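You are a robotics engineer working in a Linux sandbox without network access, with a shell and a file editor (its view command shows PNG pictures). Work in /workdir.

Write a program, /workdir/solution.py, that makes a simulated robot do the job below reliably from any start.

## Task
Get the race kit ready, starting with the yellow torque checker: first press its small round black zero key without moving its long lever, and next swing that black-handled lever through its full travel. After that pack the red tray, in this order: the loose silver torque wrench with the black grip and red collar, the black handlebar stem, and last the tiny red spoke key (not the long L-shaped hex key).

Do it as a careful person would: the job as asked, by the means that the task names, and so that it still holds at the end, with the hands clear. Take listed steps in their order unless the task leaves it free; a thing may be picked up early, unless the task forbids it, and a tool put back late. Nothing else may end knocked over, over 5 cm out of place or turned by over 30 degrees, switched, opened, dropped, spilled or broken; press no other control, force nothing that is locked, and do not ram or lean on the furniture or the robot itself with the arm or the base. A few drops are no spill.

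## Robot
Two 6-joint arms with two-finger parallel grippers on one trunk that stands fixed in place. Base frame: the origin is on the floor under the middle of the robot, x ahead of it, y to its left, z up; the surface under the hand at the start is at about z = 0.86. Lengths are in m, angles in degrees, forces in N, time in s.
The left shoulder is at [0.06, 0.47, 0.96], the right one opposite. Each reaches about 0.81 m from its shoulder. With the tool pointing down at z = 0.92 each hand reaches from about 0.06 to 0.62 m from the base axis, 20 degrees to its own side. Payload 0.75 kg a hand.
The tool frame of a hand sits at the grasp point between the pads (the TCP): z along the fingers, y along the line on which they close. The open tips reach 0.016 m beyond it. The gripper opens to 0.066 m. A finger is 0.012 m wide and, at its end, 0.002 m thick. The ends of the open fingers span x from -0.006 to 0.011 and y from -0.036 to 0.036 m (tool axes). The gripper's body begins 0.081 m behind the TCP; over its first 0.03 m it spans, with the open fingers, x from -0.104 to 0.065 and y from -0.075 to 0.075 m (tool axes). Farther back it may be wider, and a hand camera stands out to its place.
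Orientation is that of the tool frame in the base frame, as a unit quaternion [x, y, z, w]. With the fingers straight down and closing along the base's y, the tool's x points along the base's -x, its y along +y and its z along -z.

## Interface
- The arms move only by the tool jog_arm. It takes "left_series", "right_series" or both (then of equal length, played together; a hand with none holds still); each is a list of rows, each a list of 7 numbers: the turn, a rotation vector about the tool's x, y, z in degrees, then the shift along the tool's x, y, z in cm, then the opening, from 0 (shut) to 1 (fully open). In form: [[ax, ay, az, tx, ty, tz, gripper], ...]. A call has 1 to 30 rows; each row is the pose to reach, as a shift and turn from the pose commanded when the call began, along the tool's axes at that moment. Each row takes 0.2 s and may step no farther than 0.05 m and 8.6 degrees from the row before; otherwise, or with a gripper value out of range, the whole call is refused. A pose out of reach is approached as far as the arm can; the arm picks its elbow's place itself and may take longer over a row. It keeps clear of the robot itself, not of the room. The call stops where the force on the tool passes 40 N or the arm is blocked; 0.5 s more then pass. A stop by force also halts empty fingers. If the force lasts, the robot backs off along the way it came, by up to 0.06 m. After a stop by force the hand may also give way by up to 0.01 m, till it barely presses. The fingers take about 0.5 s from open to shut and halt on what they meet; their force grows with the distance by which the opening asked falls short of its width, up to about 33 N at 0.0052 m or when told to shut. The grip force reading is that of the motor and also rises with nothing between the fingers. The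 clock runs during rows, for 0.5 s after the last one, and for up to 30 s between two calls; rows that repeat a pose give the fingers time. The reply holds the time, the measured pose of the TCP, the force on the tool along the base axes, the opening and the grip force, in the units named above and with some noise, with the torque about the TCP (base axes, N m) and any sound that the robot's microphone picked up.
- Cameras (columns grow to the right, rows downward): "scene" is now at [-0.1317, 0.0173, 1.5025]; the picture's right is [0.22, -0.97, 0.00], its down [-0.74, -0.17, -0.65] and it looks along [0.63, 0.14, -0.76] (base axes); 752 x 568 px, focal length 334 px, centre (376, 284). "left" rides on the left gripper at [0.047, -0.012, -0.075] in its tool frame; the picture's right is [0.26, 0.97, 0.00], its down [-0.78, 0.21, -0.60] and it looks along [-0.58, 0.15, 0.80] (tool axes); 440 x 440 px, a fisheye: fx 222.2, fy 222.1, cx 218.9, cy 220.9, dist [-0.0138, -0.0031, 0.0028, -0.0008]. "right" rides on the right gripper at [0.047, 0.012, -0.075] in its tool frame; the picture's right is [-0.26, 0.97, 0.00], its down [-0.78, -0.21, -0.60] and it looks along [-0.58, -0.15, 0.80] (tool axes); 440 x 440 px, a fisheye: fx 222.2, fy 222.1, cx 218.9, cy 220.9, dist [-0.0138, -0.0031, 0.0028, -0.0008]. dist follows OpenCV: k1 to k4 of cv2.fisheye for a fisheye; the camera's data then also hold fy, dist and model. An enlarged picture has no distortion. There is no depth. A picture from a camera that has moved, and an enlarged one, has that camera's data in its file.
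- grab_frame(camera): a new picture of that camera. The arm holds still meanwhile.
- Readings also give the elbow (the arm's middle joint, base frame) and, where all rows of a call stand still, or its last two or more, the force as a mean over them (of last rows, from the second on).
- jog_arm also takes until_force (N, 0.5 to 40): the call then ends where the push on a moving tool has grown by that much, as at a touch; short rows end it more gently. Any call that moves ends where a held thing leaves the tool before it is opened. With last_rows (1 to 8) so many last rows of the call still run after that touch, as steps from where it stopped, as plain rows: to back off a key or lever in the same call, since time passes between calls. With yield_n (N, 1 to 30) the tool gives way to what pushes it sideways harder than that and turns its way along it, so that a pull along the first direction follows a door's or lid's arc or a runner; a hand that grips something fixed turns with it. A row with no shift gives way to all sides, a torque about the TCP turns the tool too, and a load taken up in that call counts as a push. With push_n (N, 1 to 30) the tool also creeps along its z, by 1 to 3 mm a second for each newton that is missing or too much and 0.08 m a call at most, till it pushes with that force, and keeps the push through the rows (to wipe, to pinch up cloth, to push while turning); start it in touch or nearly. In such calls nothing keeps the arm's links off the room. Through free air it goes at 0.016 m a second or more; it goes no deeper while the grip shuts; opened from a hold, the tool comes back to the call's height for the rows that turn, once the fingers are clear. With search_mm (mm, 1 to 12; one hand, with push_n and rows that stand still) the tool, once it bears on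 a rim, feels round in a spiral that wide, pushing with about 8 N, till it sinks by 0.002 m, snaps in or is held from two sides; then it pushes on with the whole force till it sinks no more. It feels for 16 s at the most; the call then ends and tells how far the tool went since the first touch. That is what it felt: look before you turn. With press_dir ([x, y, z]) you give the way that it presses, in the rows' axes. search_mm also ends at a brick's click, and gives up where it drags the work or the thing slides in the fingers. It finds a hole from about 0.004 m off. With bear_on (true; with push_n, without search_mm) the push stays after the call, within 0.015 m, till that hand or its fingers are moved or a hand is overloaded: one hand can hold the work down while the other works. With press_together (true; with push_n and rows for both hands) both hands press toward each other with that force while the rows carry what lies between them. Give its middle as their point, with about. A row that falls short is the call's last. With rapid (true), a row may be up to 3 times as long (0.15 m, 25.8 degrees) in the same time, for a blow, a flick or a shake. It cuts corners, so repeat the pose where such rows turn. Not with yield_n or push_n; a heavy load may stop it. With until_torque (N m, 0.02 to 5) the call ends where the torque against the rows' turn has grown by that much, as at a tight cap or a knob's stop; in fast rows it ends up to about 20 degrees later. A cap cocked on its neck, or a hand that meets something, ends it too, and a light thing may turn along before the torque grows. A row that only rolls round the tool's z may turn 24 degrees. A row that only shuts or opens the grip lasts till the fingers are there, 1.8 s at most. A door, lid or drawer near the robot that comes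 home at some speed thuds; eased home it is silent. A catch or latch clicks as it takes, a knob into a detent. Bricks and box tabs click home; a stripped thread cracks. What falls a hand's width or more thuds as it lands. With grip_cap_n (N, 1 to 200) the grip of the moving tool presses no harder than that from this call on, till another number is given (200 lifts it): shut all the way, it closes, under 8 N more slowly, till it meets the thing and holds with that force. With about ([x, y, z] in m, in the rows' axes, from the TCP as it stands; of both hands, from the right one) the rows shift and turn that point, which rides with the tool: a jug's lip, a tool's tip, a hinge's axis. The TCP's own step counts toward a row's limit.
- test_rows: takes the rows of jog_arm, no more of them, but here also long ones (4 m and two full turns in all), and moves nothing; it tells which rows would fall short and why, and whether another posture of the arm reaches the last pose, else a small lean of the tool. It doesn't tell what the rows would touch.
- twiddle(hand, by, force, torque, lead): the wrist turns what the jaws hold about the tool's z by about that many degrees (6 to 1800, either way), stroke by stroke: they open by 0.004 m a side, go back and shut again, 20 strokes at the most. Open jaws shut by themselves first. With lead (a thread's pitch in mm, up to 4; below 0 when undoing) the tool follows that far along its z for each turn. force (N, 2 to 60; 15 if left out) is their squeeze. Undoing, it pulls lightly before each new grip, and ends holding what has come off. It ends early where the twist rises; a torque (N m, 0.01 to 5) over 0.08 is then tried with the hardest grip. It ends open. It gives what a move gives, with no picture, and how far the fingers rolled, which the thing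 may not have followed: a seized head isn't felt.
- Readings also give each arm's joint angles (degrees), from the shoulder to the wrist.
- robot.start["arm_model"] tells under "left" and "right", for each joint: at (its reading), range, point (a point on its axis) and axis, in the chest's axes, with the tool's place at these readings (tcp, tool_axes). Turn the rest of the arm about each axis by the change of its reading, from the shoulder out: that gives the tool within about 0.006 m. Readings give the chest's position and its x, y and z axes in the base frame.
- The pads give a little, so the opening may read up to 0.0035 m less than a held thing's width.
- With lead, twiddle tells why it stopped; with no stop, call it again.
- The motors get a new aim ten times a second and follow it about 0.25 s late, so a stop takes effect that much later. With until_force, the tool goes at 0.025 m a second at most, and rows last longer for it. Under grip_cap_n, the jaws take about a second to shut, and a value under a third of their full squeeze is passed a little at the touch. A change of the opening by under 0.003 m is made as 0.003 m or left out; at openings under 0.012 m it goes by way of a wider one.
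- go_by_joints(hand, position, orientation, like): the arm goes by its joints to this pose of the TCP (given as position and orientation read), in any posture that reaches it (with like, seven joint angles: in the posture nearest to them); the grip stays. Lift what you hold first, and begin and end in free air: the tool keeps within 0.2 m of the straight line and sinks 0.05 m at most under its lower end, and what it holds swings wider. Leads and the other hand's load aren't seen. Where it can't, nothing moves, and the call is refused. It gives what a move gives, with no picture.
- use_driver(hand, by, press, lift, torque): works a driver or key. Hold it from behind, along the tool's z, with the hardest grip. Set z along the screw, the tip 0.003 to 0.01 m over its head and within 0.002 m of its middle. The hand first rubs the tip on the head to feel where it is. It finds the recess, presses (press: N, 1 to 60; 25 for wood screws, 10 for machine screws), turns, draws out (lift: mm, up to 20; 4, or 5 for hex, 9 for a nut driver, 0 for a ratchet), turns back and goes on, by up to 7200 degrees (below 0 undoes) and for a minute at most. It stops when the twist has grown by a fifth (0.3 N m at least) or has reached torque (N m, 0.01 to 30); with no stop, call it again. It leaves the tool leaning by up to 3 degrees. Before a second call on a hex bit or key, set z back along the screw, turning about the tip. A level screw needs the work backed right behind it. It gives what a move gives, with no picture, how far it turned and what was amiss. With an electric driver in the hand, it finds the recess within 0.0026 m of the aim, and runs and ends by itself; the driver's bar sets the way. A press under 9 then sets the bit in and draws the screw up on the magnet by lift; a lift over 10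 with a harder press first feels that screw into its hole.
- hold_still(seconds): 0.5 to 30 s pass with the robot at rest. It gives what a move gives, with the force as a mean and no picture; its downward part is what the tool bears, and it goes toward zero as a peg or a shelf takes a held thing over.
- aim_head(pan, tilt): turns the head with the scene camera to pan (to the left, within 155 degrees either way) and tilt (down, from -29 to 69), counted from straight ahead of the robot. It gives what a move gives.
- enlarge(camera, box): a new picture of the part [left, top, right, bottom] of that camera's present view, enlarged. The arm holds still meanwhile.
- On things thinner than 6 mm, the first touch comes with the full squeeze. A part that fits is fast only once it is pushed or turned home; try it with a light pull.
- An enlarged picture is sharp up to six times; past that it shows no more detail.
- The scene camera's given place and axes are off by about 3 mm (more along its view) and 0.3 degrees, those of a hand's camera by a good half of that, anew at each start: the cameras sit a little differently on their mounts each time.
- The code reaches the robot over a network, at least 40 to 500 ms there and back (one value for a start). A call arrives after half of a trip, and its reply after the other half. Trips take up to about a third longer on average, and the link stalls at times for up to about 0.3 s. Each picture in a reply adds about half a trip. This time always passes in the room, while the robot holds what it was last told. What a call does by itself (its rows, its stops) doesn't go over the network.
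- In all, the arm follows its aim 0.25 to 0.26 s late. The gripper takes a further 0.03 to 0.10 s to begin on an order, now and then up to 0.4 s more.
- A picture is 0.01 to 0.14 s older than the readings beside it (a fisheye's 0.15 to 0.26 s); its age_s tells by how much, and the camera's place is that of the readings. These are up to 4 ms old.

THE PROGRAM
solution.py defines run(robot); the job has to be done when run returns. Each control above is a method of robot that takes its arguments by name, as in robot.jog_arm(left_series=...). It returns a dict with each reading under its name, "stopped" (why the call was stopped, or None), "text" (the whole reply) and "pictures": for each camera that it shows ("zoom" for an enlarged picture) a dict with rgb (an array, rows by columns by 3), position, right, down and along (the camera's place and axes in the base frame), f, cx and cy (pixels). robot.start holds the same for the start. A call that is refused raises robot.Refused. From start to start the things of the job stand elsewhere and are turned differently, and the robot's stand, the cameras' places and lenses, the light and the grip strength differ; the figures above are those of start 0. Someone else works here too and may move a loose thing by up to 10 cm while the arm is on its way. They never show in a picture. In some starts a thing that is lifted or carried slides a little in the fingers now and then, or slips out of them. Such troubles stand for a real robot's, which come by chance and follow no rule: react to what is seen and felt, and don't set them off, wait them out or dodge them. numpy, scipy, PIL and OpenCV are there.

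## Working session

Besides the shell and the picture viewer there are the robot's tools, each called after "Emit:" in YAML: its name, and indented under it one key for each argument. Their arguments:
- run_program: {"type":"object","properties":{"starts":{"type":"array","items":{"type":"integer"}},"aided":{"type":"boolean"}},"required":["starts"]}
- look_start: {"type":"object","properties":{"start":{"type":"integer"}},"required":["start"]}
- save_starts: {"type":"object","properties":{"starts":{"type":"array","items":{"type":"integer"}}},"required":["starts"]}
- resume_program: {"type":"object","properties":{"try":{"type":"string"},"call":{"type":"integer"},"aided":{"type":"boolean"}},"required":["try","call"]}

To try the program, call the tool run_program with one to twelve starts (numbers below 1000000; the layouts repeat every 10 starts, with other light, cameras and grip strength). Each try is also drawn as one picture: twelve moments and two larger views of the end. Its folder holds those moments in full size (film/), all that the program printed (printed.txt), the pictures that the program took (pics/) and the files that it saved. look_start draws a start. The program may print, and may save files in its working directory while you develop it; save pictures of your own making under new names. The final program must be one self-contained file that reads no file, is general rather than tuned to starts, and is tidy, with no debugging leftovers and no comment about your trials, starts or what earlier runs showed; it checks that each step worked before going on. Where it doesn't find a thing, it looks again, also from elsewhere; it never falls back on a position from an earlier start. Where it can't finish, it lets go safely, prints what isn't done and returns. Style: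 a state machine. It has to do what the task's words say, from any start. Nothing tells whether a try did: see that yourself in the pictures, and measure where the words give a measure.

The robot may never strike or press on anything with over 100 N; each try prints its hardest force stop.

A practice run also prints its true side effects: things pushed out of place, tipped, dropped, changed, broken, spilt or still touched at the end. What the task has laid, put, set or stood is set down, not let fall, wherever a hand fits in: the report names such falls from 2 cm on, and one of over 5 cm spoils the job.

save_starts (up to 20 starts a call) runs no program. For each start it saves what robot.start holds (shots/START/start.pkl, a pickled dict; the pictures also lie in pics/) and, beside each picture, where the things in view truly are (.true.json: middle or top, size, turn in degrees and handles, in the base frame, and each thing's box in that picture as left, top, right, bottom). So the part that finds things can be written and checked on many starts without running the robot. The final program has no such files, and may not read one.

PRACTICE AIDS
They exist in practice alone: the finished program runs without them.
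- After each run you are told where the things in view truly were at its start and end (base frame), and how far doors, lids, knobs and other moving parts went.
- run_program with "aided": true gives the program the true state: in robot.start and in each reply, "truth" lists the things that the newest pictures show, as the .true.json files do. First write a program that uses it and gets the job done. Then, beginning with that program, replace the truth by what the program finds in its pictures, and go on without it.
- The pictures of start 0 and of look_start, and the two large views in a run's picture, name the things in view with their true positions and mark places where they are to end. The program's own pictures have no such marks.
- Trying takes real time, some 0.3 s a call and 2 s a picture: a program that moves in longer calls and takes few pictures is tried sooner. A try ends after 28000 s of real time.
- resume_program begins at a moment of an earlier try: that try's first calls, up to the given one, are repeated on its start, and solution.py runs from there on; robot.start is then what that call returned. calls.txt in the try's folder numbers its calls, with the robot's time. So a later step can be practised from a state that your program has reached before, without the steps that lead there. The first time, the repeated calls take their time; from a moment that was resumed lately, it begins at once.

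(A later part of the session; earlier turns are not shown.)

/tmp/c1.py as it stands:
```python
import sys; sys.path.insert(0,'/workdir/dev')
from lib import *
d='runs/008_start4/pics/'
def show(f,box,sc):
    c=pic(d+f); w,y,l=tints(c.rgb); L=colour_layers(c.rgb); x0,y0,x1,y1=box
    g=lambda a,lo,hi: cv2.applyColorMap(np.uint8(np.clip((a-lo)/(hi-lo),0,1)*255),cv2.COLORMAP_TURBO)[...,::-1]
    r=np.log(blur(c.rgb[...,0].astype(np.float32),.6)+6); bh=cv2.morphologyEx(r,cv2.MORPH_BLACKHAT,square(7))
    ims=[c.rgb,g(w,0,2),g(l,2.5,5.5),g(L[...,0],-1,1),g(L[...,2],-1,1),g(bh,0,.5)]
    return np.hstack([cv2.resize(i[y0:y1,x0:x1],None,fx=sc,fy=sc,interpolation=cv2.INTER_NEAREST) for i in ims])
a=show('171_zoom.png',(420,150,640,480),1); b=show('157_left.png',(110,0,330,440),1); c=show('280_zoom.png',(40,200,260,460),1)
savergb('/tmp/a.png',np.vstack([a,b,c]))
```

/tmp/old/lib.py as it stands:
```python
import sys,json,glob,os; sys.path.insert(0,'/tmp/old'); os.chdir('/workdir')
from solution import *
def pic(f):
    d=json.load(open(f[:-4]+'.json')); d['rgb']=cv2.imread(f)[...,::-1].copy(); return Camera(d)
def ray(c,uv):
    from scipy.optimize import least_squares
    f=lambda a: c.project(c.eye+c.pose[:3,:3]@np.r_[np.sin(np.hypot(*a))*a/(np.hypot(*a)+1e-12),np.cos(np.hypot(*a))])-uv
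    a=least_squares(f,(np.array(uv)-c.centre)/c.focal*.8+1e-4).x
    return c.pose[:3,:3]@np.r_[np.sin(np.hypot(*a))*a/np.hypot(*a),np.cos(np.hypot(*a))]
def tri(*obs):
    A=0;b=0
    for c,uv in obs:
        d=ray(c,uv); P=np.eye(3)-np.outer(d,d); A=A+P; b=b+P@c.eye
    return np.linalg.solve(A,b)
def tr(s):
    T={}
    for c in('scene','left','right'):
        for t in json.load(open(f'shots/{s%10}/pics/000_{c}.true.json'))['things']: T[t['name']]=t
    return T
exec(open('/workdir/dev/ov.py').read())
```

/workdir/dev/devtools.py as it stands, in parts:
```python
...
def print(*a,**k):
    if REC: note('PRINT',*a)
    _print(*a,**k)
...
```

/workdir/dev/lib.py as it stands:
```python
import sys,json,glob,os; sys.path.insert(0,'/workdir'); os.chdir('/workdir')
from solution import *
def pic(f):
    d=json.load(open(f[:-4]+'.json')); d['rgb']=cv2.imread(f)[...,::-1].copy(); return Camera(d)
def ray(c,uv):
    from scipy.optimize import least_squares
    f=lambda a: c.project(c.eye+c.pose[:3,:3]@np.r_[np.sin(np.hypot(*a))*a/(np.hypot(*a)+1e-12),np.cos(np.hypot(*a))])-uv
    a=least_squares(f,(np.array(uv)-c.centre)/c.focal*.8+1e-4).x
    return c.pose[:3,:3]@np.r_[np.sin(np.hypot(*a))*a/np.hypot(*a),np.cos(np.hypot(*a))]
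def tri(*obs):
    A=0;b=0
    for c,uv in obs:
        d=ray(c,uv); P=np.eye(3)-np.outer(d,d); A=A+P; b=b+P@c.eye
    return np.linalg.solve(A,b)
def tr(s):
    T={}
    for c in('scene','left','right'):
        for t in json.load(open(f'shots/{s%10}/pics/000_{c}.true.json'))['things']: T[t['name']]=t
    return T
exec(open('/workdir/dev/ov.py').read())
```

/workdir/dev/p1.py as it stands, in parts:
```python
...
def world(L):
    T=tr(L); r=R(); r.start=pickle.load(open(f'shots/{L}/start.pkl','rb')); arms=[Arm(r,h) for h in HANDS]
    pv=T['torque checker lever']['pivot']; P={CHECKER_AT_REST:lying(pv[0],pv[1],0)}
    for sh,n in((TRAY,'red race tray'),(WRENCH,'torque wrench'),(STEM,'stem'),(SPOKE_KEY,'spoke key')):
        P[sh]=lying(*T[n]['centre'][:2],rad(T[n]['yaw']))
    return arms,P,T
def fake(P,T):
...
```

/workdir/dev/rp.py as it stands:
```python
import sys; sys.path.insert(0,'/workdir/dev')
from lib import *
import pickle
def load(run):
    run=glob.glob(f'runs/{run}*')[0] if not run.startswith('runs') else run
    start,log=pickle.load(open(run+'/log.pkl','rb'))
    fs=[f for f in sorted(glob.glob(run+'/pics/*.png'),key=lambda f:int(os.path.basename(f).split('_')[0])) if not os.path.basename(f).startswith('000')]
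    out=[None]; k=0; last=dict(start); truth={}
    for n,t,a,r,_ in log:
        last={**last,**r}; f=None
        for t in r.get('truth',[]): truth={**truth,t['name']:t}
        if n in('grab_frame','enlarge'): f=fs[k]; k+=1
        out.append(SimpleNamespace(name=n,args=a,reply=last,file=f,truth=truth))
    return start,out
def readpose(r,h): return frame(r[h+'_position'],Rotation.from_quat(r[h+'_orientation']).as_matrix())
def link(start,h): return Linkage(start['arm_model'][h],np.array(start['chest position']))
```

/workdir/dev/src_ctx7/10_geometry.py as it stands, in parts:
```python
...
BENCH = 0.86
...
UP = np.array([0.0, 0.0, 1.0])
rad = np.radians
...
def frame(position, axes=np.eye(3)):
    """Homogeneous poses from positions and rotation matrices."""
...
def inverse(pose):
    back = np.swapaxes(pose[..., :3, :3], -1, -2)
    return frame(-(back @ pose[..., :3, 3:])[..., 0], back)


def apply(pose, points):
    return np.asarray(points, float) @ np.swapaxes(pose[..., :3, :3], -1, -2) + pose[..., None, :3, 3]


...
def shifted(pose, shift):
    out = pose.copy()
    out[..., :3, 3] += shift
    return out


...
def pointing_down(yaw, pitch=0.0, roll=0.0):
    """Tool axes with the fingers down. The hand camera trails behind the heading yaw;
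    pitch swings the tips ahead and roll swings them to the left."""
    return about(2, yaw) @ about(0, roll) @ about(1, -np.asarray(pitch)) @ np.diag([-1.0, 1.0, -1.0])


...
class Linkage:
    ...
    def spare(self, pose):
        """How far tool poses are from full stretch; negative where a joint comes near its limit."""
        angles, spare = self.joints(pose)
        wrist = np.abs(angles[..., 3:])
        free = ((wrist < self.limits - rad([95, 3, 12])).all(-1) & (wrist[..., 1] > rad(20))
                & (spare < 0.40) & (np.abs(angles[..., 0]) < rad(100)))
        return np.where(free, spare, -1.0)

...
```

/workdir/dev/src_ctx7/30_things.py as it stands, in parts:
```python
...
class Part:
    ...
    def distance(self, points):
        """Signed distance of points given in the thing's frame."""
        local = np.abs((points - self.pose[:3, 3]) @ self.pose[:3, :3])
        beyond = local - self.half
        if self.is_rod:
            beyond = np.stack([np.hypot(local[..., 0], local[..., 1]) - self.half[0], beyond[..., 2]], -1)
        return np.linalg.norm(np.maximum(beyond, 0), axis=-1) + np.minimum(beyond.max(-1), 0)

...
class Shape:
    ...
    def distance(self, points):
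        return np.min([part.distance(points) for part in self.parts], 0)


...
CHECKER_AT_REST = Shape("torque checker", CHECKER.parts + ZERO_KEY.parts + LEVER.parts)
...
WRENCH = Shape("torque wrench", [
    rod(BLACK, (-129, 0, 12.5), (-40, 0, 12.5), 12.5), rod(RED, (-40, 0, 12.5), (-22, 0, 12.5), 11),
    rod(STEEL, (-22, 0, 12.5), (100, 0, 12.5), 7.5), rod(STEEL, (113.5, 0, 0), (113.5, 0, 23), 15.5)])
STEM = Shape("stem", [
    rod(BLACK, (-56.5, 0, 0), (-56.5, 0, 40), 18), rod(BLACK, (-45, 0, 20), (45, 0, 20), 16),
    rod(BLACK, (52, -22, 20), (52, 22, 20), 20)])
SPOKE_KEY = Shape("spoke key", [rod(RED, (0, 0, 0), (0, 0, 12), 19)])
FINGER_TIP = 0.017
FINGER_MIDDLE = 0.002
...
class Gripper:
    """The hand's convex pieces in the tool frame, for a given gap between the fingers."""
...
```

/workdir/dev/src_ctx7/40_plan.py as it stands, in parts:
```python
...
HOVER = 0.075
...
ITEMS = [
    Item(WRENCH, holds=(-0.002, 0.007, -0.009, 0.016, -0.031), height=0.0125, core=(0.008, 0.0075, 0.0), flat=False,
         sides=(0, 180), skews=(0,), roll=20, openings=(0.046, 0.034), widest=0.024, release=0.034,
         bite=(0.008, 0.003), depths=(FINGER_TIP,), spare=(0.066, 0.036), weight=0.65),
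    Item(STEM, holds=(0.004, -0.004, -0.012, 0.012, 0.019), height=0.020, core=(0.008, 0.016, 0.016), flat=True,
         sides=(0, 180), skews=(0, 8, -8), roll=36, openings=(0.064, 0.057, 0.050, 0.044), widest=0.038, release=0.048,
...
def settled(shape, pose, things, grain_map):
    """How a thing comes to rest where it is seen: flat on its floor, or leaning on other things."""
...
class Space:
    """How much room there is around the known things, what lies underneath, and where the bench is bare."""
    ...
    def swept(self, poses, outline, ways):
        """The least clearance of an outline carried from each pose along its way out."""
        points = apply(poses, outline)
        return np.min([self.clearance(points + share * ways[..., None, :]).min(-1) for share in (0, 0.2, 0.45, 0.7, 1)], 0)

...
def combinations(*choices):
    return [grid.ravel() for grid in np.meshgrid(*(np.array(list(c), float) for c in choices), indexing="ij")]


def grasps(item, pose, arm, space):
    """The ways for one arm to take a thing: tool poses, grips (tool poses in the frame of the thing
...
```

View /workdir/runs/021_start118/film.png

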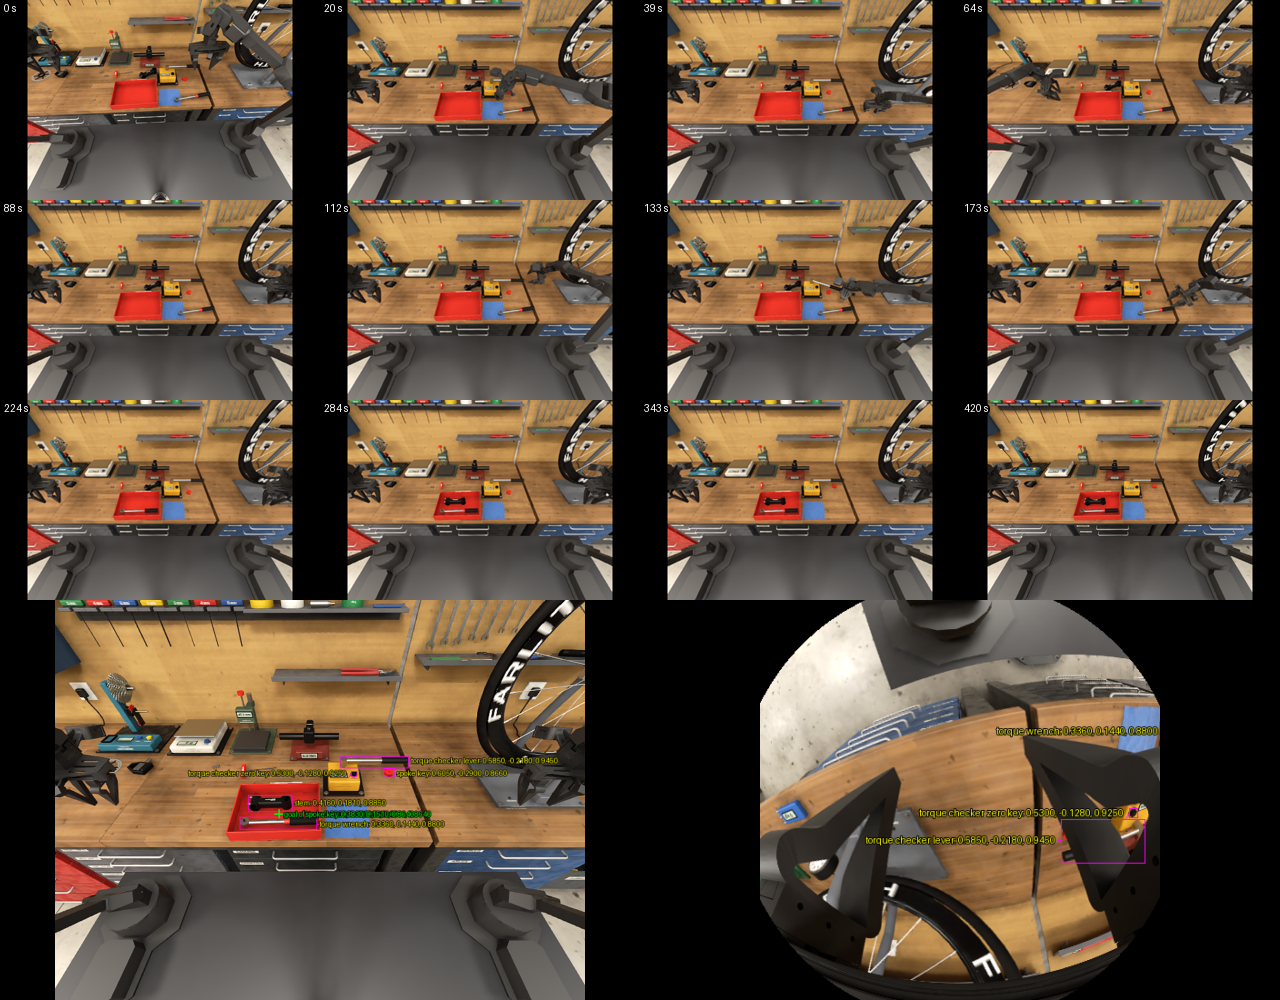

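```bash
cd /workdir && grep -h "feel_bench" runs/021_start116/log.txt runs/021_start110/log.txt | sed 's/calibrate.feel_bench.//;s/ err .*F / F /' | cut -c1-120; grep -h TIPS runs/021*/log.txt | tr '\n' ';'; cat dev/c1.py
```

```text
#20 t38 descend/move r n1 pos [300.4 -421.3 912.2] F [1. -1.5 6.1] gap 66.0 spare 359 
#21 t39 descend/move r n1 pos [298.7 -419.9 902.2] F [0.9 -1.1 8.5] gap 66.0 spare 366 
#22 t40 descend/move r n1 pos [300.7 -419.6 891.3] F [1. 0.1 7.8] gap 66.0 spare 371 
#23 t40 descend/move r n1 pos [300.4 -419.6 886.5] F [0.3 1.3 8.] gap 66.0 spare 374 
#24 t41 descend/move r n1 pos [300.5 -420.6 883.2] F [0. 1.8 7.2] gap 66.0 spare 376 
#25 t42 descend/move r n1 pos [299.2 -419.4 879.8] F [-0.2 -1.4 7.6] gap 66.0 spare 377 
#26 t43 descend/move r n1 pos [300.4 -419.5 878.6] F [-3.9 4.2 26.3] gap 65.6 spare 378 
#27 t44 descend/move r n1 pos [300.3 -419.3 878.9] F [-3.3 -0.6 3.6] gap 65.6 spare 378 STOP stopped in row 1 (right han
#28 t45 descend/move r n1 pos [300.5 -419.7 878.8] F [-11.2 -2.7 23.5] gap 66.0 spare 379 
#31 t49 move r n7 pos [302.3 -423.7 949.4] F [1.4 1.9 -9.7] gap 66.0 spare 336 
#45 t80 descend/move l n2 pos [300.1 419.1 917.9] F [-1.2 0.7 7.9] gap 66.0 spare 347 
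#46 t81 descend/move l n1 pos [300.6 420.7 910.7] F [0.9 -1.2 7.9] gap 66.0 spare 352 
#47 t82 descend/move l n1 pos [300.1 418.7 900.5] F [1.6 1.3 8.] gap 66.0 spare 359 
#48 t82 descend/move l n1 pos [300. 419.7 891.4] F [1. -1.8 7.7] gap 66.0 spare 364 
#49 t83 descend/move l n1 pos [300. 420.8 884.5] F [0.9 -1.3 8.4] gap 66.0 spare 366 
#50 t84 descend/move l n1 pos [299.8 420.5 881.1] F [1. 0.9 8.1] gap 66.0 spare 369 
#51 t85 descend/move l n1 pos [300. 420.2 879.3] F [-1. 2.6 18.1] gap 66.0 spare 370 
#52 t86 descend/move l n1 pos [300.2 420.2 879.2] F [-11.2 4.6 24.4] gap 66.0 spare 370 
#53 t87 descend/move l n1 pos [300.3 420.2 879.3] F [-6.7 2.7 2.] gap 66.0 spare 370 STOP stopped in row 1 (left hand): 
#56 t91 move l n7 pos [302.4 421.1 950.6] F [1.5 -1.4 -10.9] gap 66.0 spare 327 
#20 t40 descend/move r n1 pos [299.9 -478.4 911.8] F [-0.2 -2.4 6.8] gap 66.0 spare 351 
#21 t40 descend/move r n1 pos [299.6 -480.6 902.] F [1.2 1. 9.3] gap 66.0 spare 358 
#22 t41 descend/move r n1 pos [300.2 -479.2 892.1] F [1.2 -1.6 8.7] gap 66.0 spare 363 
#23 t42 descend/move r n1 pos [300.7 -480.3 884.2] F [1.9 0.9 8.4] gap 66.0 spare 366 
#24 t43 descend/move r n1 pos [300.4 -480.2 881.3] F [2.3 0. 8.5] gap 66.0 spare 368 
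#25 t44 descend/move r n1 pos [299.6 -480.2 878.5] F [2.1 -1. 10.6] gap 65.9 spare 370 
#26 t45 descend/move r n1 pos [300.1 -479.9 878.1] F [-3.2 -5.5 27.8] gap 65.0 spare 371 
#29 t48 move r n7 pos [300.1 -479.5 949.8] F [0.3 1. -11.4] gap 66.0 spare 329 
#43 t77 descend/move l n1 pos [299.5 420. 914.9] F [0.7 -0.4 6.7] gap 66.0 spare 350 
#44 t78 descend/move l n1 pos [299.8 420. 904.2] F [2.1 1. 6.1] gap 66.0 spare 355 
#45 t79 descend/move l n1 pos [300.4 419.4 895.2] F [-0.1 -1.8 7.4] gap 66.0 spare 362 
#46 t79 descend/move l n1 pos [299.8 420.1 886.] F [1.2 -2.6 7.8] gap 66.0 spare 367 
#47 t80 descend/move l n1 pos [300.1 420. 882.] F [1. -1. 7.5] gap 66.0 spare 369 
#48 t81 descend/move l n1 pos [300.1 420. 879.1] F [1.3 1. 7.3] gap 66.0 spare 370 
#49 t82 descend/move l n1 pos [300.1 419.8 877.3] F [-0.7 2.5 17.1] gap 65.8 spare 371 
#50 t83 descend/move l n1 pos [300.5 419.9 877.1] F [-5.2 1.4 29.7] gap 65.5 spare 371 
#53 t86 move l n7 pos [300.2 419.4 950.5] F [1.5 0.8 -9.8] gap 66.0 spare 329 
 TIPS 2.8 gap 15.4; TIPS 6.3 gap 15.4; TIPS 6.4 gap 32.6; TIPS 2.1 gap 45.4; TIPS 1.8 gap 15.4; TIPS 8.9 gap 31.8; TIPS 3.7 gap 26.6; TIPS 3.5 gap 15.4; TIPS 5.8 gap 15.4; TIPS 13.2 gap 34.0; TIPS 2.8 gap 37.2; TIPS 7.1 gap 26.8; TIPS 2.6 gap 15.4; TIPS 6.5 gap 15.4; TIPS 5.1 gap 32.2; TIPS 1.6 gap 37.4; TIPS 1.5 gap 15.4; TIPS 6.0 gap 15.4; TIPS 10.0 gap 33.6; TIPS 0.4 gap 26.9; TIPS 1.3 gap 26.9; TIPS 1.6 gap 13.6; TIPS 6.5 gap 15.2; TIPS 8.5 gap 31.6; TIPS 1.5 gap 27.2; TIPS 1.6 gap 37.4; TIPS 2.4 gap 15.3; TIPS 3.1 gap 15.3; TIPS 8.5 gap 32.0; TIPS 1.5 gap 44.5; TIPS 2.8 gap 15.2; TIPS 5.7 gap 15.2; TIPS 7.6 gap 32.7; TIPS 1.4 gap 27.4; TIPS 1.5 gap 15.3; TIPS 5.4 gap 32.2; TIPS 0.7 gap 15.2; TIPS 6.1 gap 15.3; TIPS 1.6 gap 31.3; TIPS 2.8 gap 26.8; TIPS 1.6 gap 26.8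;from rp import *
runs=sorted(glob.glob('runs/01[12349]_*')+glob.glob('runs/015_*')+glob.glob('runs/018_*'))
ims=[]
for run in runs:
    start,L=load(run)
    ks=[k for k in range(1,len(L)-2) if all(L[k+i].name=='enlarge' for i in range(3)) and L[k-1] is not None and L[k-1].name!='enlarge']
    c=pic(L[ks[-1]].file); n=int(run.split('start')[1])%10; o=np.array(tr(n)['microfibre cloth']['centre'][:2])
    x,y=np.mgrid[.13:-.13:-.002,.13:-.13:-.002]; P=np.stack([x+o[0],y+o[1],0*x+.862],-1)
    im=c.sample([c.rgb],P)[0][...,::-1].copy(); cv2.putText(im,run[6:].replace('_start',':'),(2,12),0,.42,(0,255,0),1); ims.append(im)
while len(ims)%10: ims.append(0*ims[0])
cv2.imwrite('view/m.png',np.vstack([np.hstack(ims[i:i+10]) for i in range(0,len(ims),10)]))
```

```bash
cd /workdir && cat src/30_things.py | sed -n 1,200p; cat dev/p6.py
```

```text
# ---------------------------------------------------------------- the things and how they are found

RED, BLACK, STEEL, YELLOW, ANY = range(5)
GOOD_MATCH = 0.48


class Part:
    """A convex piece of a thing: a box, or a rod along its own z."""

    def __init__(self, colour, pose, half, is_rod):
        self.colour, self.pose, self.half, self.is_rod = colour, pose, np.array(half), is_rod
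        if is_rod:
            ring = np.linspace(0, 2 * np.pi, 20, endpoint=False)
            unit = [(np.cos(a), np.sin(a), z) for z in (-1, 1) for a in ring]
        else:
            unit = [(x, y, z) for z in (-1, 1) for x in (-1, 1) for y in (-1, 1)]
        self.corners = apply(pose, np.array(unit) * self.half)

    def distance(self, points):
        """Signed distance of points given in the thing's frame."""
        local = np.abs((points - self.pose[:3, 3]) @ self.pose[:3, :3])
        beyond = local - self.half
        if self.is_rod:
            beyond = np.stack([np.hypot(local[..., 0], local[..., 1]) - self.half[0], beyond[..., 2]], -1)
        return np.linalg.norm(np.maximum(beyond, 0), axis=-1) + np.minimum(beyond.max(-1), 0)

    def outline(self):
        """A sparse set of points on the surface, for clearance checks."""
        low, high = np.split(self.corners, 2)
        every = max(len(low) // 8, 1)
        shares = np.linspace(0, 1, int(np.ceil(self.half[2] / 0.015)) + 1)
        return np.vstack([(low + share * (high - low))[::every] for share in shares])


def box(colour, low, high):
    """Sizes of parts are given in mm."""
    low, high = np.array(low) / 1000, np.array(high) / 1000
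    return Part(colour, frame((low + high) / 2), (high - low) / 2, False)


def rod(colour, start, end, radius):
    start, end = np.array(start) / 1000, np.array(end) / 1000
    length = np.linalg.norm(end - start)
    axes = Rotation.align_vectors([end - start], [UP])[0].as_matrix()
    return Part(colour, frame((start + end) / 2, axes), (radius / 1000, radius / 1000, length / 2), True)


class Shape:
    """The parts of a thing in its own frame, whose origin lies on what the thing rests on."""

    def __init__(self, name, parts):
        self.name, self.parts = name, parts
        self.colours = {part.colour for part in parts} - {ANY}
        self.corners = np.vstack([part.corners for part in parts])
        self.outline = np.vstack([part.outline() for part in parts])
        self.middle = (self.corners.min(0) + self.corners.max(0)) / 2
        self.radius = np.linalg.norm((self.corners - self.middle)[:, :2], axis=1).max()

    def distance(self, points):
        return np.min([part.distance(points) for part in self.parts], 0)


TRAY_FLOOR, TRAY_RIM = 0.004, 0.05
ZERO_KEY = Shape("zero key", [rod(BLACK, (-55, -38, 60), (-55, -38, 70), 10.5)])
CHECKER = Shape("torque checker", [
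    box(BLACK, (-115, -80, 0), (35, 80, 8)), box(YELLOW, (-94, -60, 8), (20, 60, 59)),
    box(ANY, (-79, -14, 59), (-50, 55, 60)), rod(ANY, (0, 0, 60), (0, 0, 94), 13.5),
    rod(ANY, (-55, -38, 59), (-55, -38, 61), 15)])
LEVER = Shape("lever", [rod(STEEL, (0, -13, 85), (0, -150, 85), 7.5), rod(BLACK, (0, -150, 85), (0, -250, 85), 12)])
CHECKER_AT_REST = Shape("torque checker", CHECKER.parts + ZERO_KEY.parts + LEVER.parts)
TRAY = Shape("red tray", [
    box(RED, (-150, -110, 0), (150, 110, 4)),
    box(RED, (-150, -110, 0), (150, -106, 50)), box(RED, (-150, 106, 0), (150, 110, 50)),
    box(RED, (-150, -110, 0), (-146, 110, 50)), box(RED, (146, -110, 0), (150, 110, 50))])
WRENCH = Shape("torque wrench", [
    rod(BLACK, (-129, 0, 12.5), (-40, 0, 12.5), 12.5), rod(RED, (-40, 0, 12.5), (-22, 0, 12.5), 11),
    rod(STEEL, (-22, 0, 12.5), (100, 0, 12.5), 7.5), rod(STEEL, (113.5, 0, 0), (113.5, 0, 23), 15.5)])
STEM = Shape("stem", [
    rod(BLACK, (-56.5, 0, 0), (-56.5, 0, 40), 18), rod(BLACK, (-45, 0, 20), (45, 0, 20), 16),
    rod(BLACK, (52, -22, 20), (52, 22, 20), 20)])
SPOKE_KEY = Shape("spoke key", [rod(RED, (0, 0, 0), (0, 0, 12), 19)])


FINGER_TIP = 0.017
FINGER_MIDDLE = 0.002
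FULL_GAP = 0.066
CAMERA_SEAT = np.array([0.047, 0.0, -0.075])


class Gripper:
    """The hand's convex pieces in the tool frame, for a given gap between the fingers."""

    def __init__(self, gap):
        half = gap * 500
        pieces = []
        for side in (1, -1):
            tip, wide, root = ([(2 + sx * x, side * (half + y), z) for sx, y in ((1, a), (1, b), (-1, b), (-1, a))]
                               for x, a, b, z in ((8, 0, 2, 17), (29, 6, 27, -50), (22, 7, 28, -74)))
            pieces += [(tip, wide, 12), (wide, root, 3)]
        for (x0, x1), (y0, y1), (z0, z1) in (((-20, 23), (-77, 77), (-72, -100)), ((-38, 32), (-77, 77), (-95, -108)),
                                             ((23, 66), (-25, 25), (-70, -97)), ((-105, -35), (-25, 25), (-98, -140)),
                                             ((-30, 30), (-30, 30), (-108, -220))):
            ends = [[(x0, y, z0), (x1, y, z0), (x1, y, z1), (x0, y, z1)] for y in (y0, y1)]
            pieces.append((*ends, 14 if z0 == -72 else 4))
        self.parts = [SimpleNamespace(colour=ANY, corners=np.array(a + b) / 1000) for a, b, _ in pieces]
        self.clouds = [np.linspace(a, b, count).reshape(-1, 3) / 1000 for a, b, count in pieces]
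        backs = [(cloud[1::4] + cloud[2::4]) / 2 for cloud in self.clouds[:4]]
        self.outline, self.body = np.vstack(self.clouds + backs), np.vstack(self.clouds[4:8])
        self.between = np.linspace([FINGER_MIDDLE, -gap / 2, FINGER_TIP], [FINGER_MIDDLE, gap / 2, FINGER_TIP], 28)

    def leaves_free(self, camera, tool):
        """Mask of the part of its own camera's picture that the hand does not cover."""
        covered = np.zeros(camera.rgb.shape[:2], np.uint8)
        for cloud in self.clouds[:5]:
            rings = apply(tool, cloud).reshape(-1, 4, 3)
            points = np.linspace(rings, np.roll(rings, 1, axis=1), 5).reshape(-1, 3)
            for piece in np.array_split(points[np.argsort(points @ tool[:3, 1])], 3 if cloud is self.clouds[4] else 1):
                cv2.fillConvexPoly(covered, cv2.convexHull(camera.project(piece).astype(np.int32)), 1)
        rows, columns = np.indices(covered.shape)
        inside = np.hypot(columns - camera.centre[0], rows - camera.centre[1]) < camera.focal[0] * 1.02
        return (inside & (cv2.dilate(covered, square(9)) == 0)).astype(np.float32)


def colour_layers(rgb):
    """For each colour, +1 where a pixel shows it and -1 where it does not."""
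    def above(value, level, width):
        return np.clip((value - level) / width + 0.5, 0, 1)

    warm, yellow, light = tints(rgb)
    wood = (warm > 0.2) & (warm < 0.5) & (yellow > 0.28) & (yellow < 0.7) & (light > 3.9)
    light = light - (np.median(light[wood]) if wood.mean() > 0.03 else 4.6)
    red = above(warm - 0.5 * np.maximum(yellow - 0.4, 0), 0.85, 0.3) * above(light + warm, -0.3, 0.3)
    plain = above(-np.maximum(np.abs(warm - 0.05), 0.8 * np.abs(yellow - 0.06)), -0.2, 0.1)
    dark = above(-light, 0.7, 0.3) * above(-warm, -0.6, 0.2)
    gold = above(yellow, 0.9, 0.3) * (1 - red)
    untinted = above(-warm - yellow - 0.22 * light, -0.32, 0.35) * above(warm + yellow, -0.4, 0.2)
    mirroring_red = above(-light - warm, 0.3, 0.3) * above(warm - 2 * yellow, 0.0, 0.2)
    black = np.maximum(untinted * (0.5 + 0.5 * above(-light, 0.35, 0.4)), 0.7 * mirroring_red)
    steel = np.maximum(plain * (1 - 0.5 * dark), 0.5 * dark * untinted)
    return 2 * np.stack([red, black, steel, gold], -1).astype(np.float32) - 1


class Sight:
    """What is seen from one eye: one picture, or several enlargements. free masks the usable
    part of a picture; in_the_way lists the shapes and poses of arms in view."""

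    def __init__(self, cameras, free=None, in_the_way=()):
        self.cameras, self.eye, self.in_the_way = cameras, cameras[0].eye, list(in_the_way)
        self.colours = [colour_layers(camera.rgb) for camera in cameras]
        self.free = [np.ones(c.rgb.shape[:2], np.float32) if free is None else free for c in cameras]

    def sample(self, layers, points):
        """One layer per camera merged at a grid of points, and the mask of the points in view."""
        merged, seen = 0, np.zeros(points.shape[:2], bool)
        for camera, layer, free in zip(self.cameras, layers, self.free):
            values, inside = camera.sample([layer, free], points)
            new = (inside > 0.99) & ~seen
            merged, seen = merged + values * (new[..., None] if values.ndim == 3 else new), seen | new
        return merged, seen


class View:
    """A sight laid out on a level plane, with what other known things hide or account for blanked."""

    def __init__(self, sight, middle, half, cell, others):
        self.eye, self.cell = sight.eye, cell
        self.origin = np.array(middle) - np.r_[np.broadcast_to(half, 2), 0]
        x, y = (np.arange(0, 2 * h, cell) for h in np.broadcast_to(half, 2))
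        self.points = self.origin + np.stack(np.broadcast_arrays(x[:, None], y[None, :], 0.0), -1)
        self.colours, self.open = sight.sample(sight.colours, self.points)
        self.gains = np.moveaxis(self.colours, -1, 0).copy()
        self.taken = np.zeros(self.gains.shape, bool)
        mirroring = np.maximum(self.gains[STEEL], np.minimum(-self.gains[RED], np.maximum(-self.gains[BLACK], 0)))
        for shape, pose in others + sight.in_the_way:
            for part in shape.parts:
                corners = apply(pose, part.corners)
                like = self.mask(corners, 0.0015)
                self.taken[slice(None) if part.colour == ANY else part.colour] |= like
                if shape is TRAY:
                    self.gains[STEEL][like] = mirroring[like]
                if corners[:, 2].max() > middle[2] + 0.002:
                    corners[:, 2] = np.maximum(corners[:, 2], middle[2])
                    self.open &= ~self.mask(corners, 0.001)
        self.gains[self.taken] = np.minimum(self.gains[self.taken], 0)
        self.gains *= self.open

    def cells(self, points):
        """Where points appear, as columns and rows in sixteenths of a cell."""
        rays = points - self.eye
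        flat = self.eye[:2] + rays[:, :2] * ((self.origin[2] - self.eye[2]) / np.minimum(rays[:, 2:], -0.01))
        return np.round((flat - self.origin[:2])[:, ::-1] / self.cell * 16).astype(np.int32)

    def grown(self, mask, distance):
        return cv2.dilate(mask.astype(np.uint8), square(2 * int(round(distance / self.cell)) + 1)) > 0

    def mask(self, corners, grow):
        out = np.zeros(self.open.shape, np.uint8)
        cv2.fillConvexPoly(out, cv2.convexHull(self.cells(corners)), 1, shift=4)
from p1 import *
for L in map(int,sys.argv[1:]):
    arms,P,T=world(L)
    for i,item in enumerate(ITEMS):
        for k in range(3):
            t0=time.time(); g,eye=fake(P,T); sp=Space([(s,p) for s,p in P.items() if s is not item.shape],g,eye)
            P[item.shape]=settled(item.shape,P[item.shape],[(s,p) for s,p in P.items() if s is not item.shape],g)
            pl=plan_move(item,P[item.shape],arms,sp,[],k)
            if pl is None: print(L,item.shape.name,'NO PLAN'); break
            a=pl.arm
            if item.shape is not STEM: print(L,item.shape.name[-6:],a.hand[0],'relay' if pl.relay else 'tray ','cost %.1f'%pl.cost,ang(pl.tool),'open %.0f'%(pl.opening*1e3),'spare %.0f'%(1e3*a.linkage.spare(pl.tool)),'room %.0f'%(1e3*sp.swept(pl.tool,Gripper(pl.opening).outline,pl.way_in)),'tips %.1f'%(1e3*(apply(pl.tool,Gripper(pl.opening).outline)[:,2].min()-BENCH)),'goal',(pl.goal[:2,3]*1e3).round(),'%.0f'%np.degrees(heading(pl.goal)))
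            P[item.shape]=pl.goal
            if not pl.relay: break
```

```bash
cd /workdir && grep -h "calibrate" runs/021_start112/log.txt | cut -c1-110 | sed 's/ err .*//' ; for r in runs/0{09,1,2}*; do if grep -q "not where it was" $r/log.txt 2>/dev/null; then n=$(grep -m1 "not where it was" $r/log.txt | sed 's/.*the \(.*\) is not where.*/\1/'); echo "$r $n: $(grep -B400 -m1 'not where it was' $r/log.txt | grep "found $n" | tail -1 | sed 's/.*\(\[.*\] yaw [-0-9.]*\) tilt [0-9.]* q.*/\1/' | cut -c1-40) -> $(grep -A400 -m1 'not where it was' $r/log.txt | grep -m1 "found $n" | sed 's/.*\(\[.*\] yaw [-0-9.]*\) tilt [0-9.]* q.*/\1/'| cut -c1-40)"; fi; done; cat dev/p1.py | head -50
```

```text
#8 t18 calibrate/go r n20 pos [338.9 0.6 1037.9]
#11 t23 calibrate/go r n7 pos [341.9 -80.9 1028.7]
#14 t30 calibrate/go r n13 pos [280.2 -420. 1026.6]
#17 t37 calibrate/park/go r n12 pos [218.9 -500.1 1116.8]
#18 t43 calibrate/go l n20 pos [339.7 -1. 1032.3]
#21 t50 calibrate/go l n16 pos [339.9 421.5 1029.2]
#24 t58 calibrate/go l n18 pos [342.1 40.6 1030.7]
#27 t68 calibrate/park/go l n20 pos [218. 498.2 1117.5]
runs/009_start20 stem:  -> 
runs/009_start22 stem:  -> 
runs/011_start21 wrench:  -> 
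runs/011_start36 wrench:  -> 
runs/011_start37 wrench:  -> 
runs/012_start40 stem: [558.4 120.2 860.] yaw 102.8 -> [583. 157.3 860.] yaw 102.7
runs/012_start43 spoke key: [446.9 -196.3 860.] yaw 84.0 -> [373. -163.7 860.] yaw 96.0
runs/012_start48 stem: [600.5 63.8 860.] yaw 120.4 -> [629.6 106.6 860.] yaw 123.6
runs/013_start51 spoke key: [409.4 -191.7 860.] yaw 42.0 -> [430.4 -283.5 860.] yaw 42.0
runs/014_start69 stem: [524. 77.6 860.] yaw 176.2 -> [493.6 74.5 860.] yaw 176.3
runs/014_start78 wrench: [338.9 109.9 864.] yaw 108.0 -> [339.3 109.6 864.] yaw 107.8
runs/015_start63 stem: [443.8 177.5 864.] yaw -2.6 -> [442.8 177.5 864.] yaw -2.6
runs/015_start78 wrench: [356. 102.6 864.] yaw 108.7 -> [315.5 94.7 914.9] yaw 116.0
runs/018_start81 spoke key: [304.9 140.1 864.] yaw 42.0 -> [305.3 139.8 864.] yaw 42.0
runs/018_start82 wrench: [391.9 -138.9 861.6] yaw -80.9 -> [393.4 -141.6 861.6] yaw -81.3
runs/018_start83 spoke key: [473.7 -141. 860.] yaw 90.0 -> [447.6 -203.7 860.] yaw 90.0
runs/018_start85 spoke key: [360.3 -81. 860.] yaw 174.0 -> [359.9 -81. 860.] yaw 174.0
runs/018_start88 wrench: [359.3 -123.7 861.4] yaw 99.3 -> [337.9 -116.6 887.8] yaw 108.6
runs/021_start113 spoke key: [470.2 -152.3 860.] yaw 90.0 -> [457. -247.4 860.] yaw 96.0
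runs/021_start118 spoke key: [532.7 -231.4 860.] yaw 138.0 -> [606. -292.8 860.] yaw 138.0
from lib import *
import pickle,time
class R: pass
def world(L):
    T=tr(L); r=R(); r.start=pickle.load(open(f'shots/{L}/start.pkl','rb')); arms=[Arm(r,h) for h in HANDS]
    pv=T['torque checker lever']['pivot']; P={CHECKER_AT_REST:lying(pv[0],pv[1],0)}
    for sh,n in((TRAY,'red race tray'),(WRENCH,'torque wrench'),(STEM,'stem'),(SPOKE_KEY,'spoke key')):
        P[sh]=lying(*T[n]['centre'][:2],rad(T[n]['yaw']))
    return arms,P,T
def fake(P,T):
    g=R(); g.points=grid_points(); c=np.array(T['microfibre cloth']['centre']); pv=P[CHECKER_AT_REST][:3,3]
    g.cloth=(np.abs(g.points[...,:2]-c[:2])<.076).all(-1)
    g.bare=(g.points[...,0]>pv[0]-.325)&(g.points[...,0]<pv[0]+.1)&(np.abs(g.points[...,1]-pv[1]+.35)>.01)
    eye=np.array([-.128,0,1.505]); b=g.bare.astype(np.uint8)
    for sh,p in P.items():
        for part in sh.parts:
            rays=apply(p,part.corners)-eye; flat=eye+rays*(BENCH-eye[2])/rays[:,2:]
            cv2.fillConvexPoly(b,cv2.convexHull(np.stack(cells_of(flat)[::-1],-1).astype(np.int32)),0)
    g.bare=b>0; g.front=pv[0]-.325; return g,eye
def ang(t):
    z=t[:3,2]; return 'tilt%.0f roll%.0f'%(np.degrees(np.arccos(-z[2])),np.degrees(np.arcsin(t[2,1])))
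if __name__=='__main__':
  for L in map(int,sys.argv[1:]):
    arms,P,T=world(L)
    for i,item in enumerate(ITEMS):
        for k in range(3):
            t0=time.time(); g,eye=fake(P,T); sp=Space([(s,p) for s,p in P.items() if s is not item.shape],g,eye)
            pl=plan_move(item,P[item.shape],arms,sp,[],0)
            if pl is None: print(L,item.shape.name,'NO PLAN'); break
            a=pl.arm; put=pl.goal@pl.grip
            print(L,item.shape.name[-6:],a.hand[0],'relay' if pl.relay else 'tray ','cost %.1f'%pl.cost,ang(pl.tool),'open %.0f'%(pl.opening*1e3),'spare %.0f/%.0f -> %.0f/%.0f'%tuple(1e3*a.linkage.spare(x) for x in(pl.tool,shifted(pl.tool,pl.way_out),put,shifted(put,HOVER*UP))),
              'room %.0f -> %.0f'%(1e3*sp.swept(pl.tool,Gripper(pl.opening).outline,pl.way_in),1e3*sp.swept(put,Gripper(item.release).outline,HOVER*UP)),'goal',(pl.goal[:2,3]*1e3).round(),'%.0f'%np.degrees(heading(pl.goal)),'out',(pl.way_out[:2]*1e3).round(),'tcp',(pl.grip[:3,3]*1e3).round(),'%.1fs'%(time.time()-t0))
            P[item.shape]=pl.goal
            if not pl.relay: break
```

```bash
cd /workdir && cat dev/lib.py | head -30; cat > dev/p7.py <<'EOF'
# feasibility of grasps after a random move
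from p1 import *
k=int(sys.argv[1]); item=ITEMS[k]; tot=bad=tight=0
for L in map(int,sys.argv[2:]):
    arms,P,T=world(L)
    for it in ITEMS[:k]: del P[it.shape]
    g,eye=fake(P,T); others=[(s,p) for s,p in P.items() if s is not item.shape]; sp=Space(others,g,eye)
    out=[]; n=0
    for d in (.05,.09):
        for a in range(0,360,30 if k==2 else 45):
            p=shifted(P[item.shape],d*np.array([np.cos(rad(a)),np.sin(rad(a)),0])); pts=apply(p,item.shape.outline)
            if min(s.distance(apply(inverse(q),pts)).min() for s,q in others)<.004 or pts[:,0].min()<g.front+.0 or pts[:,0].max()>P[CHECKER_AT_REST][0,3]+.11: continue
            p=settled(item.shape,p,others,g)
            c=min(grasps(item,p,arm,sp).costs.min(initial=999) for arm in arms); n+=1
            if c>25: out.append('(%.0f,%.0f):%.0f'%(*(1e3*(p[:2,3]-P[CHECKER_AT_REST][:2,3])),c)); bad+=c>900; tight+=c<900
    tot+=n; print(L,n,' '.join(out),flush=True)
print('total',tot,'none',bad,'tight',tight)
EOF
cd dev && time (python3 p7.py 2 0 1 2 3 4 5 6 7 8 9 > /tmp/k.txt & python3 p7.py 1 0 1 2 8 9 > /tmp/s.txt; wait); cat /tmp/k.txt /tmp/s.txt
```

```text
import sys,json,glob,os; sys.path.insert(0,'/workdir'); os.chdir('/workdir')
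from solution import *
def pic(f):
    d=json.load(open(f[:-4]+'.json')); d['rgb']=cv2.imread(f)[...,::-1].copy(); return Camera(d)
def ray(c,uv):
    from scipy.optimize import least_squares
    f=lambda a: c.project(c.eye+c.pose[:3,:3]@np.r_[np.sin(np.hypot(*a))*a/(np.hypot(*a)+1e-12),np.cos(np.hypot(*a))])-uv
    a=least_squares(f,(np.array(uv)-c.centre)/c.focal*.8+1e-4).x
    return c.pose[:3,:3]@np.r_[np.sin(np.hypot(*a))*a/np.hypot(*a),np.cos(np.hypot(*a))]
def tri(*obs):
    A=0;b=0
    for c,uv in obs:
        d=ray(c,uv); P=np.eye(3)-np.outer(d,d); A=A+P; b=b+P@c.eye
    return np.linalg.solve(A,b)
def tr(s):
    T={}
    for c in('scene','left','right'):
        for t in json.load(open(f'shots/{s%10}/pics/000_{c}.true.json'))['things']: T[t['name']]=t
    return T
exec(open('/workdir/dev/ov.py').read())
0 14 
1 20 
2 17 (-24,-104):999 (23,-129):999 (11,-174):999
3 15 (-13,-107):999 (27,-107):999
4 15 
5 18 
6 12 
7 22 
8 16 (-10,-114):999 (37,-139):999 (25,-184):999
9 13 
total 162 none 8 tight 0
0 5 
1 0 
2 0 
8 6 
9 2 
total 13 none 0 tight 0
real	3m40.695s
user	4m16.623s
sys	0m26.813s
```

```bash
cd /workdir && sed -n '/PLAN spoke key/,$p' runs/021_start115/log.txt | sed -n '1,22p' | sed 's/ err / e/;s/ lag [^F]*F/ F/' | cut -c1-150; cat > dev/p8.py <<'EOF'
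from p1 import *
arms,P,T=world(8); del P[WRENCH],P[STEM],P[SPOKE_KEY]
g,eye=fake(P,T); sp=Space(list(P.items()),g,eye); pv=P[CHECKER_AT_REST][:3,3]; arm=arms[1]
for rel in((20,-162),(-24,-104),(23,-129),(11,-174),(-13,-107),(27,-107),(37,-139),(25,-184)):
  s=str(rel)
  for back in(0,.006,.012):
    yaw,pitch,roll=combinations(range(0,360,5),range(-50,51,2),(-6,0,6))
    axes=pointing_down(rad(yaw),rad(pitch),rad(roll)); op=.054
    dip=0.007*np.abs(axes[:,2,0])+(op/2+.002)*np.abs(axes[:,2,1])
    h=axes[...,2]*[1,1,0]; h/=np.linalg.norm(h,axis=1,keepdims=True)+1e-9
    tip=pv+[rel[0]/1e3,rel[1]/1e3,0]+(dip+.002)[:,None]*UP-back*h
    tools=frame(tip-axes@[FINGER_MIDDLE,0,FINGER_TIP],axes); hand=Gripper(op)
    ways=HOVER*axes[...,2]/axes[:,2:,2]
    room=np.minimum(sp.swept(tools,hand.outline,ways),apply(tools,hand.body)[...,2].min(-1)-BENCH-.004); room[arm.linkage.spare(tools)<.02]=-1
    k=room.argmax(); s+=' | back%.0f room %.1f yaw %.0f pitch %.0f roll %.0f'%(back*1e3,room[k]*1e3,yaw[k],pitch[k],roll[k])
  print(s)
EOF
cd dev; python3 p8.py
```

```text
#241 PLAN spoke key right tray cost 3.5 tilt28 roll0 open 62 spare 174/151 -> 46/27 room 36 goal [302. 121.] -88 tcp [4. -0. 21.]
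#242 t348 approach/grip r n4 pos [220.4 -500.7 1114.5] F [1.3 1. 0.9] gap 62.4 spare 225 
#243 t353 approach/go r n16 pos [335.1 -126.5 954.9] e[0.5 -2.7 -1.3] F [-5.5 -13. -0.9] gap 62.4 spare 164 
#245 look matched shift [-1.5 1.7 -1.2] [-0.2 -0.1 0.]
#245 fit spoke key [377.8 -133.3 860.] yaw 168.0 tilt 0.0 q1.00 v1.00 moved [0. -0.3 0.] [0. 0. 0.] 
#246 t356 grasp/descend/move r n2 pos [342.3 -126.1 945.3] e[1.3 -0.6 1.4] F [-4.6 -7.2 2.] gap 62.4 spare 163 
#247 t356 grasp/descend/move r n1 pos [344.9 -125.6 935.1] e[-0.6 0.9 -0.2] F [0.5 2.4 6.] gap 62.4 spare 164 
#248 t357 grasp/descend/move r n1 pos [349.2 -126.5 924.5] e[-1.5 1.2 -0.6] F [0.1 3.6 6.7] gap 62.4 spare 167 
#249 t358 grasp/descend/move r n1 pos [354.2 -128.5 918.4] e[0.3 -0.2 -0.8] F [0.4 4. 5.8] gap 62.4 spare 168 
#251 look matched shift [0. 0.2 0.] [-0. -0. -0.]
#251 fit spoke key [377.8 -133. 860.] yaw 168.0 tilt 0.0 q1.00 v1.00 moved [0. 0. 0.] [0. 0. 0.] 
#252 t360 grasp/descend/move r n1 pos [360.5 -129.6 908.5] e[0.9 -0.4 0.5] F [1.1 3.2 6.3] gap 62.4 spare 169 
#253 t361 grasp/descend/move r n1 pos [364.1 -129.8 898.5] e[-0.5 0.4 -0.1] F [0.8 3.2 6.1] gap 62.4 spare 171 
#254 t362 grasp/descend/move r n1 pos [370.6 -131.8 888.7] e[0.8 -0.5 0.2] F [-0.1 2.8 6.5] gap 62.4 spare 173 
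#255 t363 grasp/descend/move r n1 pos [372.3 -131.1 885.1] e[1. 0.5 -0.6] F [-7.9 -12. 0.4] gap 62.4 spare 171 
#256 t363 grasp/descend/move r n1 pos [373.5 -132.8 883.3] e[0.3 -0.8 1.2] F [1.3 4.8 5.5] gap 62.4 spare 172 
#257 t364 grasp/descend/move r n1 pos [371.8 -131.6 881.4] e[-1.5 0.4 -0.3] F [-1.2 -4.5 4.4] gap 62.4 spare 173 
#258 t366 grasp/grip r n4 pos [372.1 -130.6 881.3] F [0.9 -3. 2.6] gap 27.2 spare 173 
 TIPS 1.5 gap 27.2
#259 t368 grasp/move r n7 pos [376.2 -130.7 942.9] e[2.6 1.4 -13.3] F [0.9 0.6 0.4] gap 0.0 spare 153 STOP stopped in row 6 (right hand): the held thi
PRINT grasp: the spoke key is not in the fingers
#260 t369 recover/let_go/ease r n1 pos [376.4 -130.6 943.2] F [-5.6 -8.6 -5.3] gap 0.0 spare 153 
(20, -162) | back0 room -1000.0 yaw 0 pitch -50 roll -6 | back6 room -1000.0 yaw 0 pitch -50 roll -6 | back12 room -1000.0 yaw 0 pitch -50 roll -6
(-24, -104) | back0 room -1000.0 yaw 0 pitch -50 roll -6 | back6 room -1000.0 yaw 0 pitch -50 roll -6 | back12 room -1000.0 yaw 0 pitch -50 roll -6
(23, -129) | back0 room -1000.0 yaw 0 pitch -50 roll -6 | back6 room -1000.0 yaw 0 pitch -50 roll -6 | back12 room -1000.0 yaw 0 pitch -50 roll -6
(11, -174) | back0 room -1000.0 yaw 0 pitch -50 roll -6 | back6 room -1000.0 yaw 0 pitch -50 roll -6 | back12 room -1000.0 yaw 0 pitch -50 roll -6
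(-13, -107) | back0 room -1000.0 yaw 0 pitch -50 roll -6 | back6 room -1000.0 yaw 0 pitch -50 roll -6 | back12 room -1000.0 yaw 0 pitch -50 roll -6
(27, -107) | back0 room -1000.0 yaw 0 pitch -50 roll -6 | back6 room -1000.0 yaw 0 pitch -50 roll -6 | back12 room -1000.0 yaw 0 pitch -50 roll -6
(37, -139) | back0 room -1000.0 yaw 0 pitch -50 roll -6 | back6 room -1000.0 yaw 0 pitch -50 roll -6 | back12 room -1000.0 yaw 0 pitch -50 roll -6
(25, -184) | back0 room -1000.0 yaw 0 pitch -50 roll -6 | back6 room -1000.0 yaw 0 pitch -50 roll -6 | back12 room -1000.0 yaw 0 pitch -50 roll -6
```

```bash
cd /workdir/dev; sed -i 's/arm=arms\[1\]/arm=arms[0]/' p8.py; python3 p8.py
```

```text
(20, -162) | back0 room 7.1 yaw 355 pitch 50 roll 0 | back6 room 10.3 yaw 355 pitch 50 roll 0 | back12 room 13.9 yaw 355 pitch 48 roll 0
(-24, -104) | back0 room 2.1 yaw 30 pitch 38 roll 6 | back6 room 5.0 yaw 30 pitch 38 roll 6 | back12 room 8.2 yaw 210 pitch -36 roll -6
(23, -129) | back0 room 1.0 yaw 0 pitch 50 roll 6 | back6 room 3.5 yaw 0 pitch 48 roll 6 | back12 room 6.0 yaw 0 pitch 44 roll 6
(11, -174) | back0 room 12.0 yaw 355 pitch 48 roll 0 | back6 room 14.2 yaw 355 pitch 48 roll -6 | back12 room 17.4 yaw 355 pitch 46 roll 0
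(-13, -107) | back0 room 0.5 yaw 20 pitch 36 roll 6 | back6 room 4.0 yaw 20 pitch 36 roll 6 | back12 room 6.7 yaw 20 pitch 36 roll 6
(27, -107) | back0 room -1.9 yaw 245 pitch -14 roll 6 | back6 room 0.0 yaw 245 pitch -14 roll 6 | back12 room 0.4 yaw 235 pitch -10 roll 6
(37, -139) | back0 room -1.7 yaw 0 pitch 50 roll 0 | back6 room 0.7 yaw 0 pitch 50 roll 0 | back12 room 2.5 yaw 0 pitch 50 roll 0
(25, -184) | back0 room 5.0 yaw 350 pitch 50 roll 0 | back6 room 6.0 yaw 350 pitch 50 roll -6 | back12 room 10.3 yaw 0 pitch 50 roll 0
```

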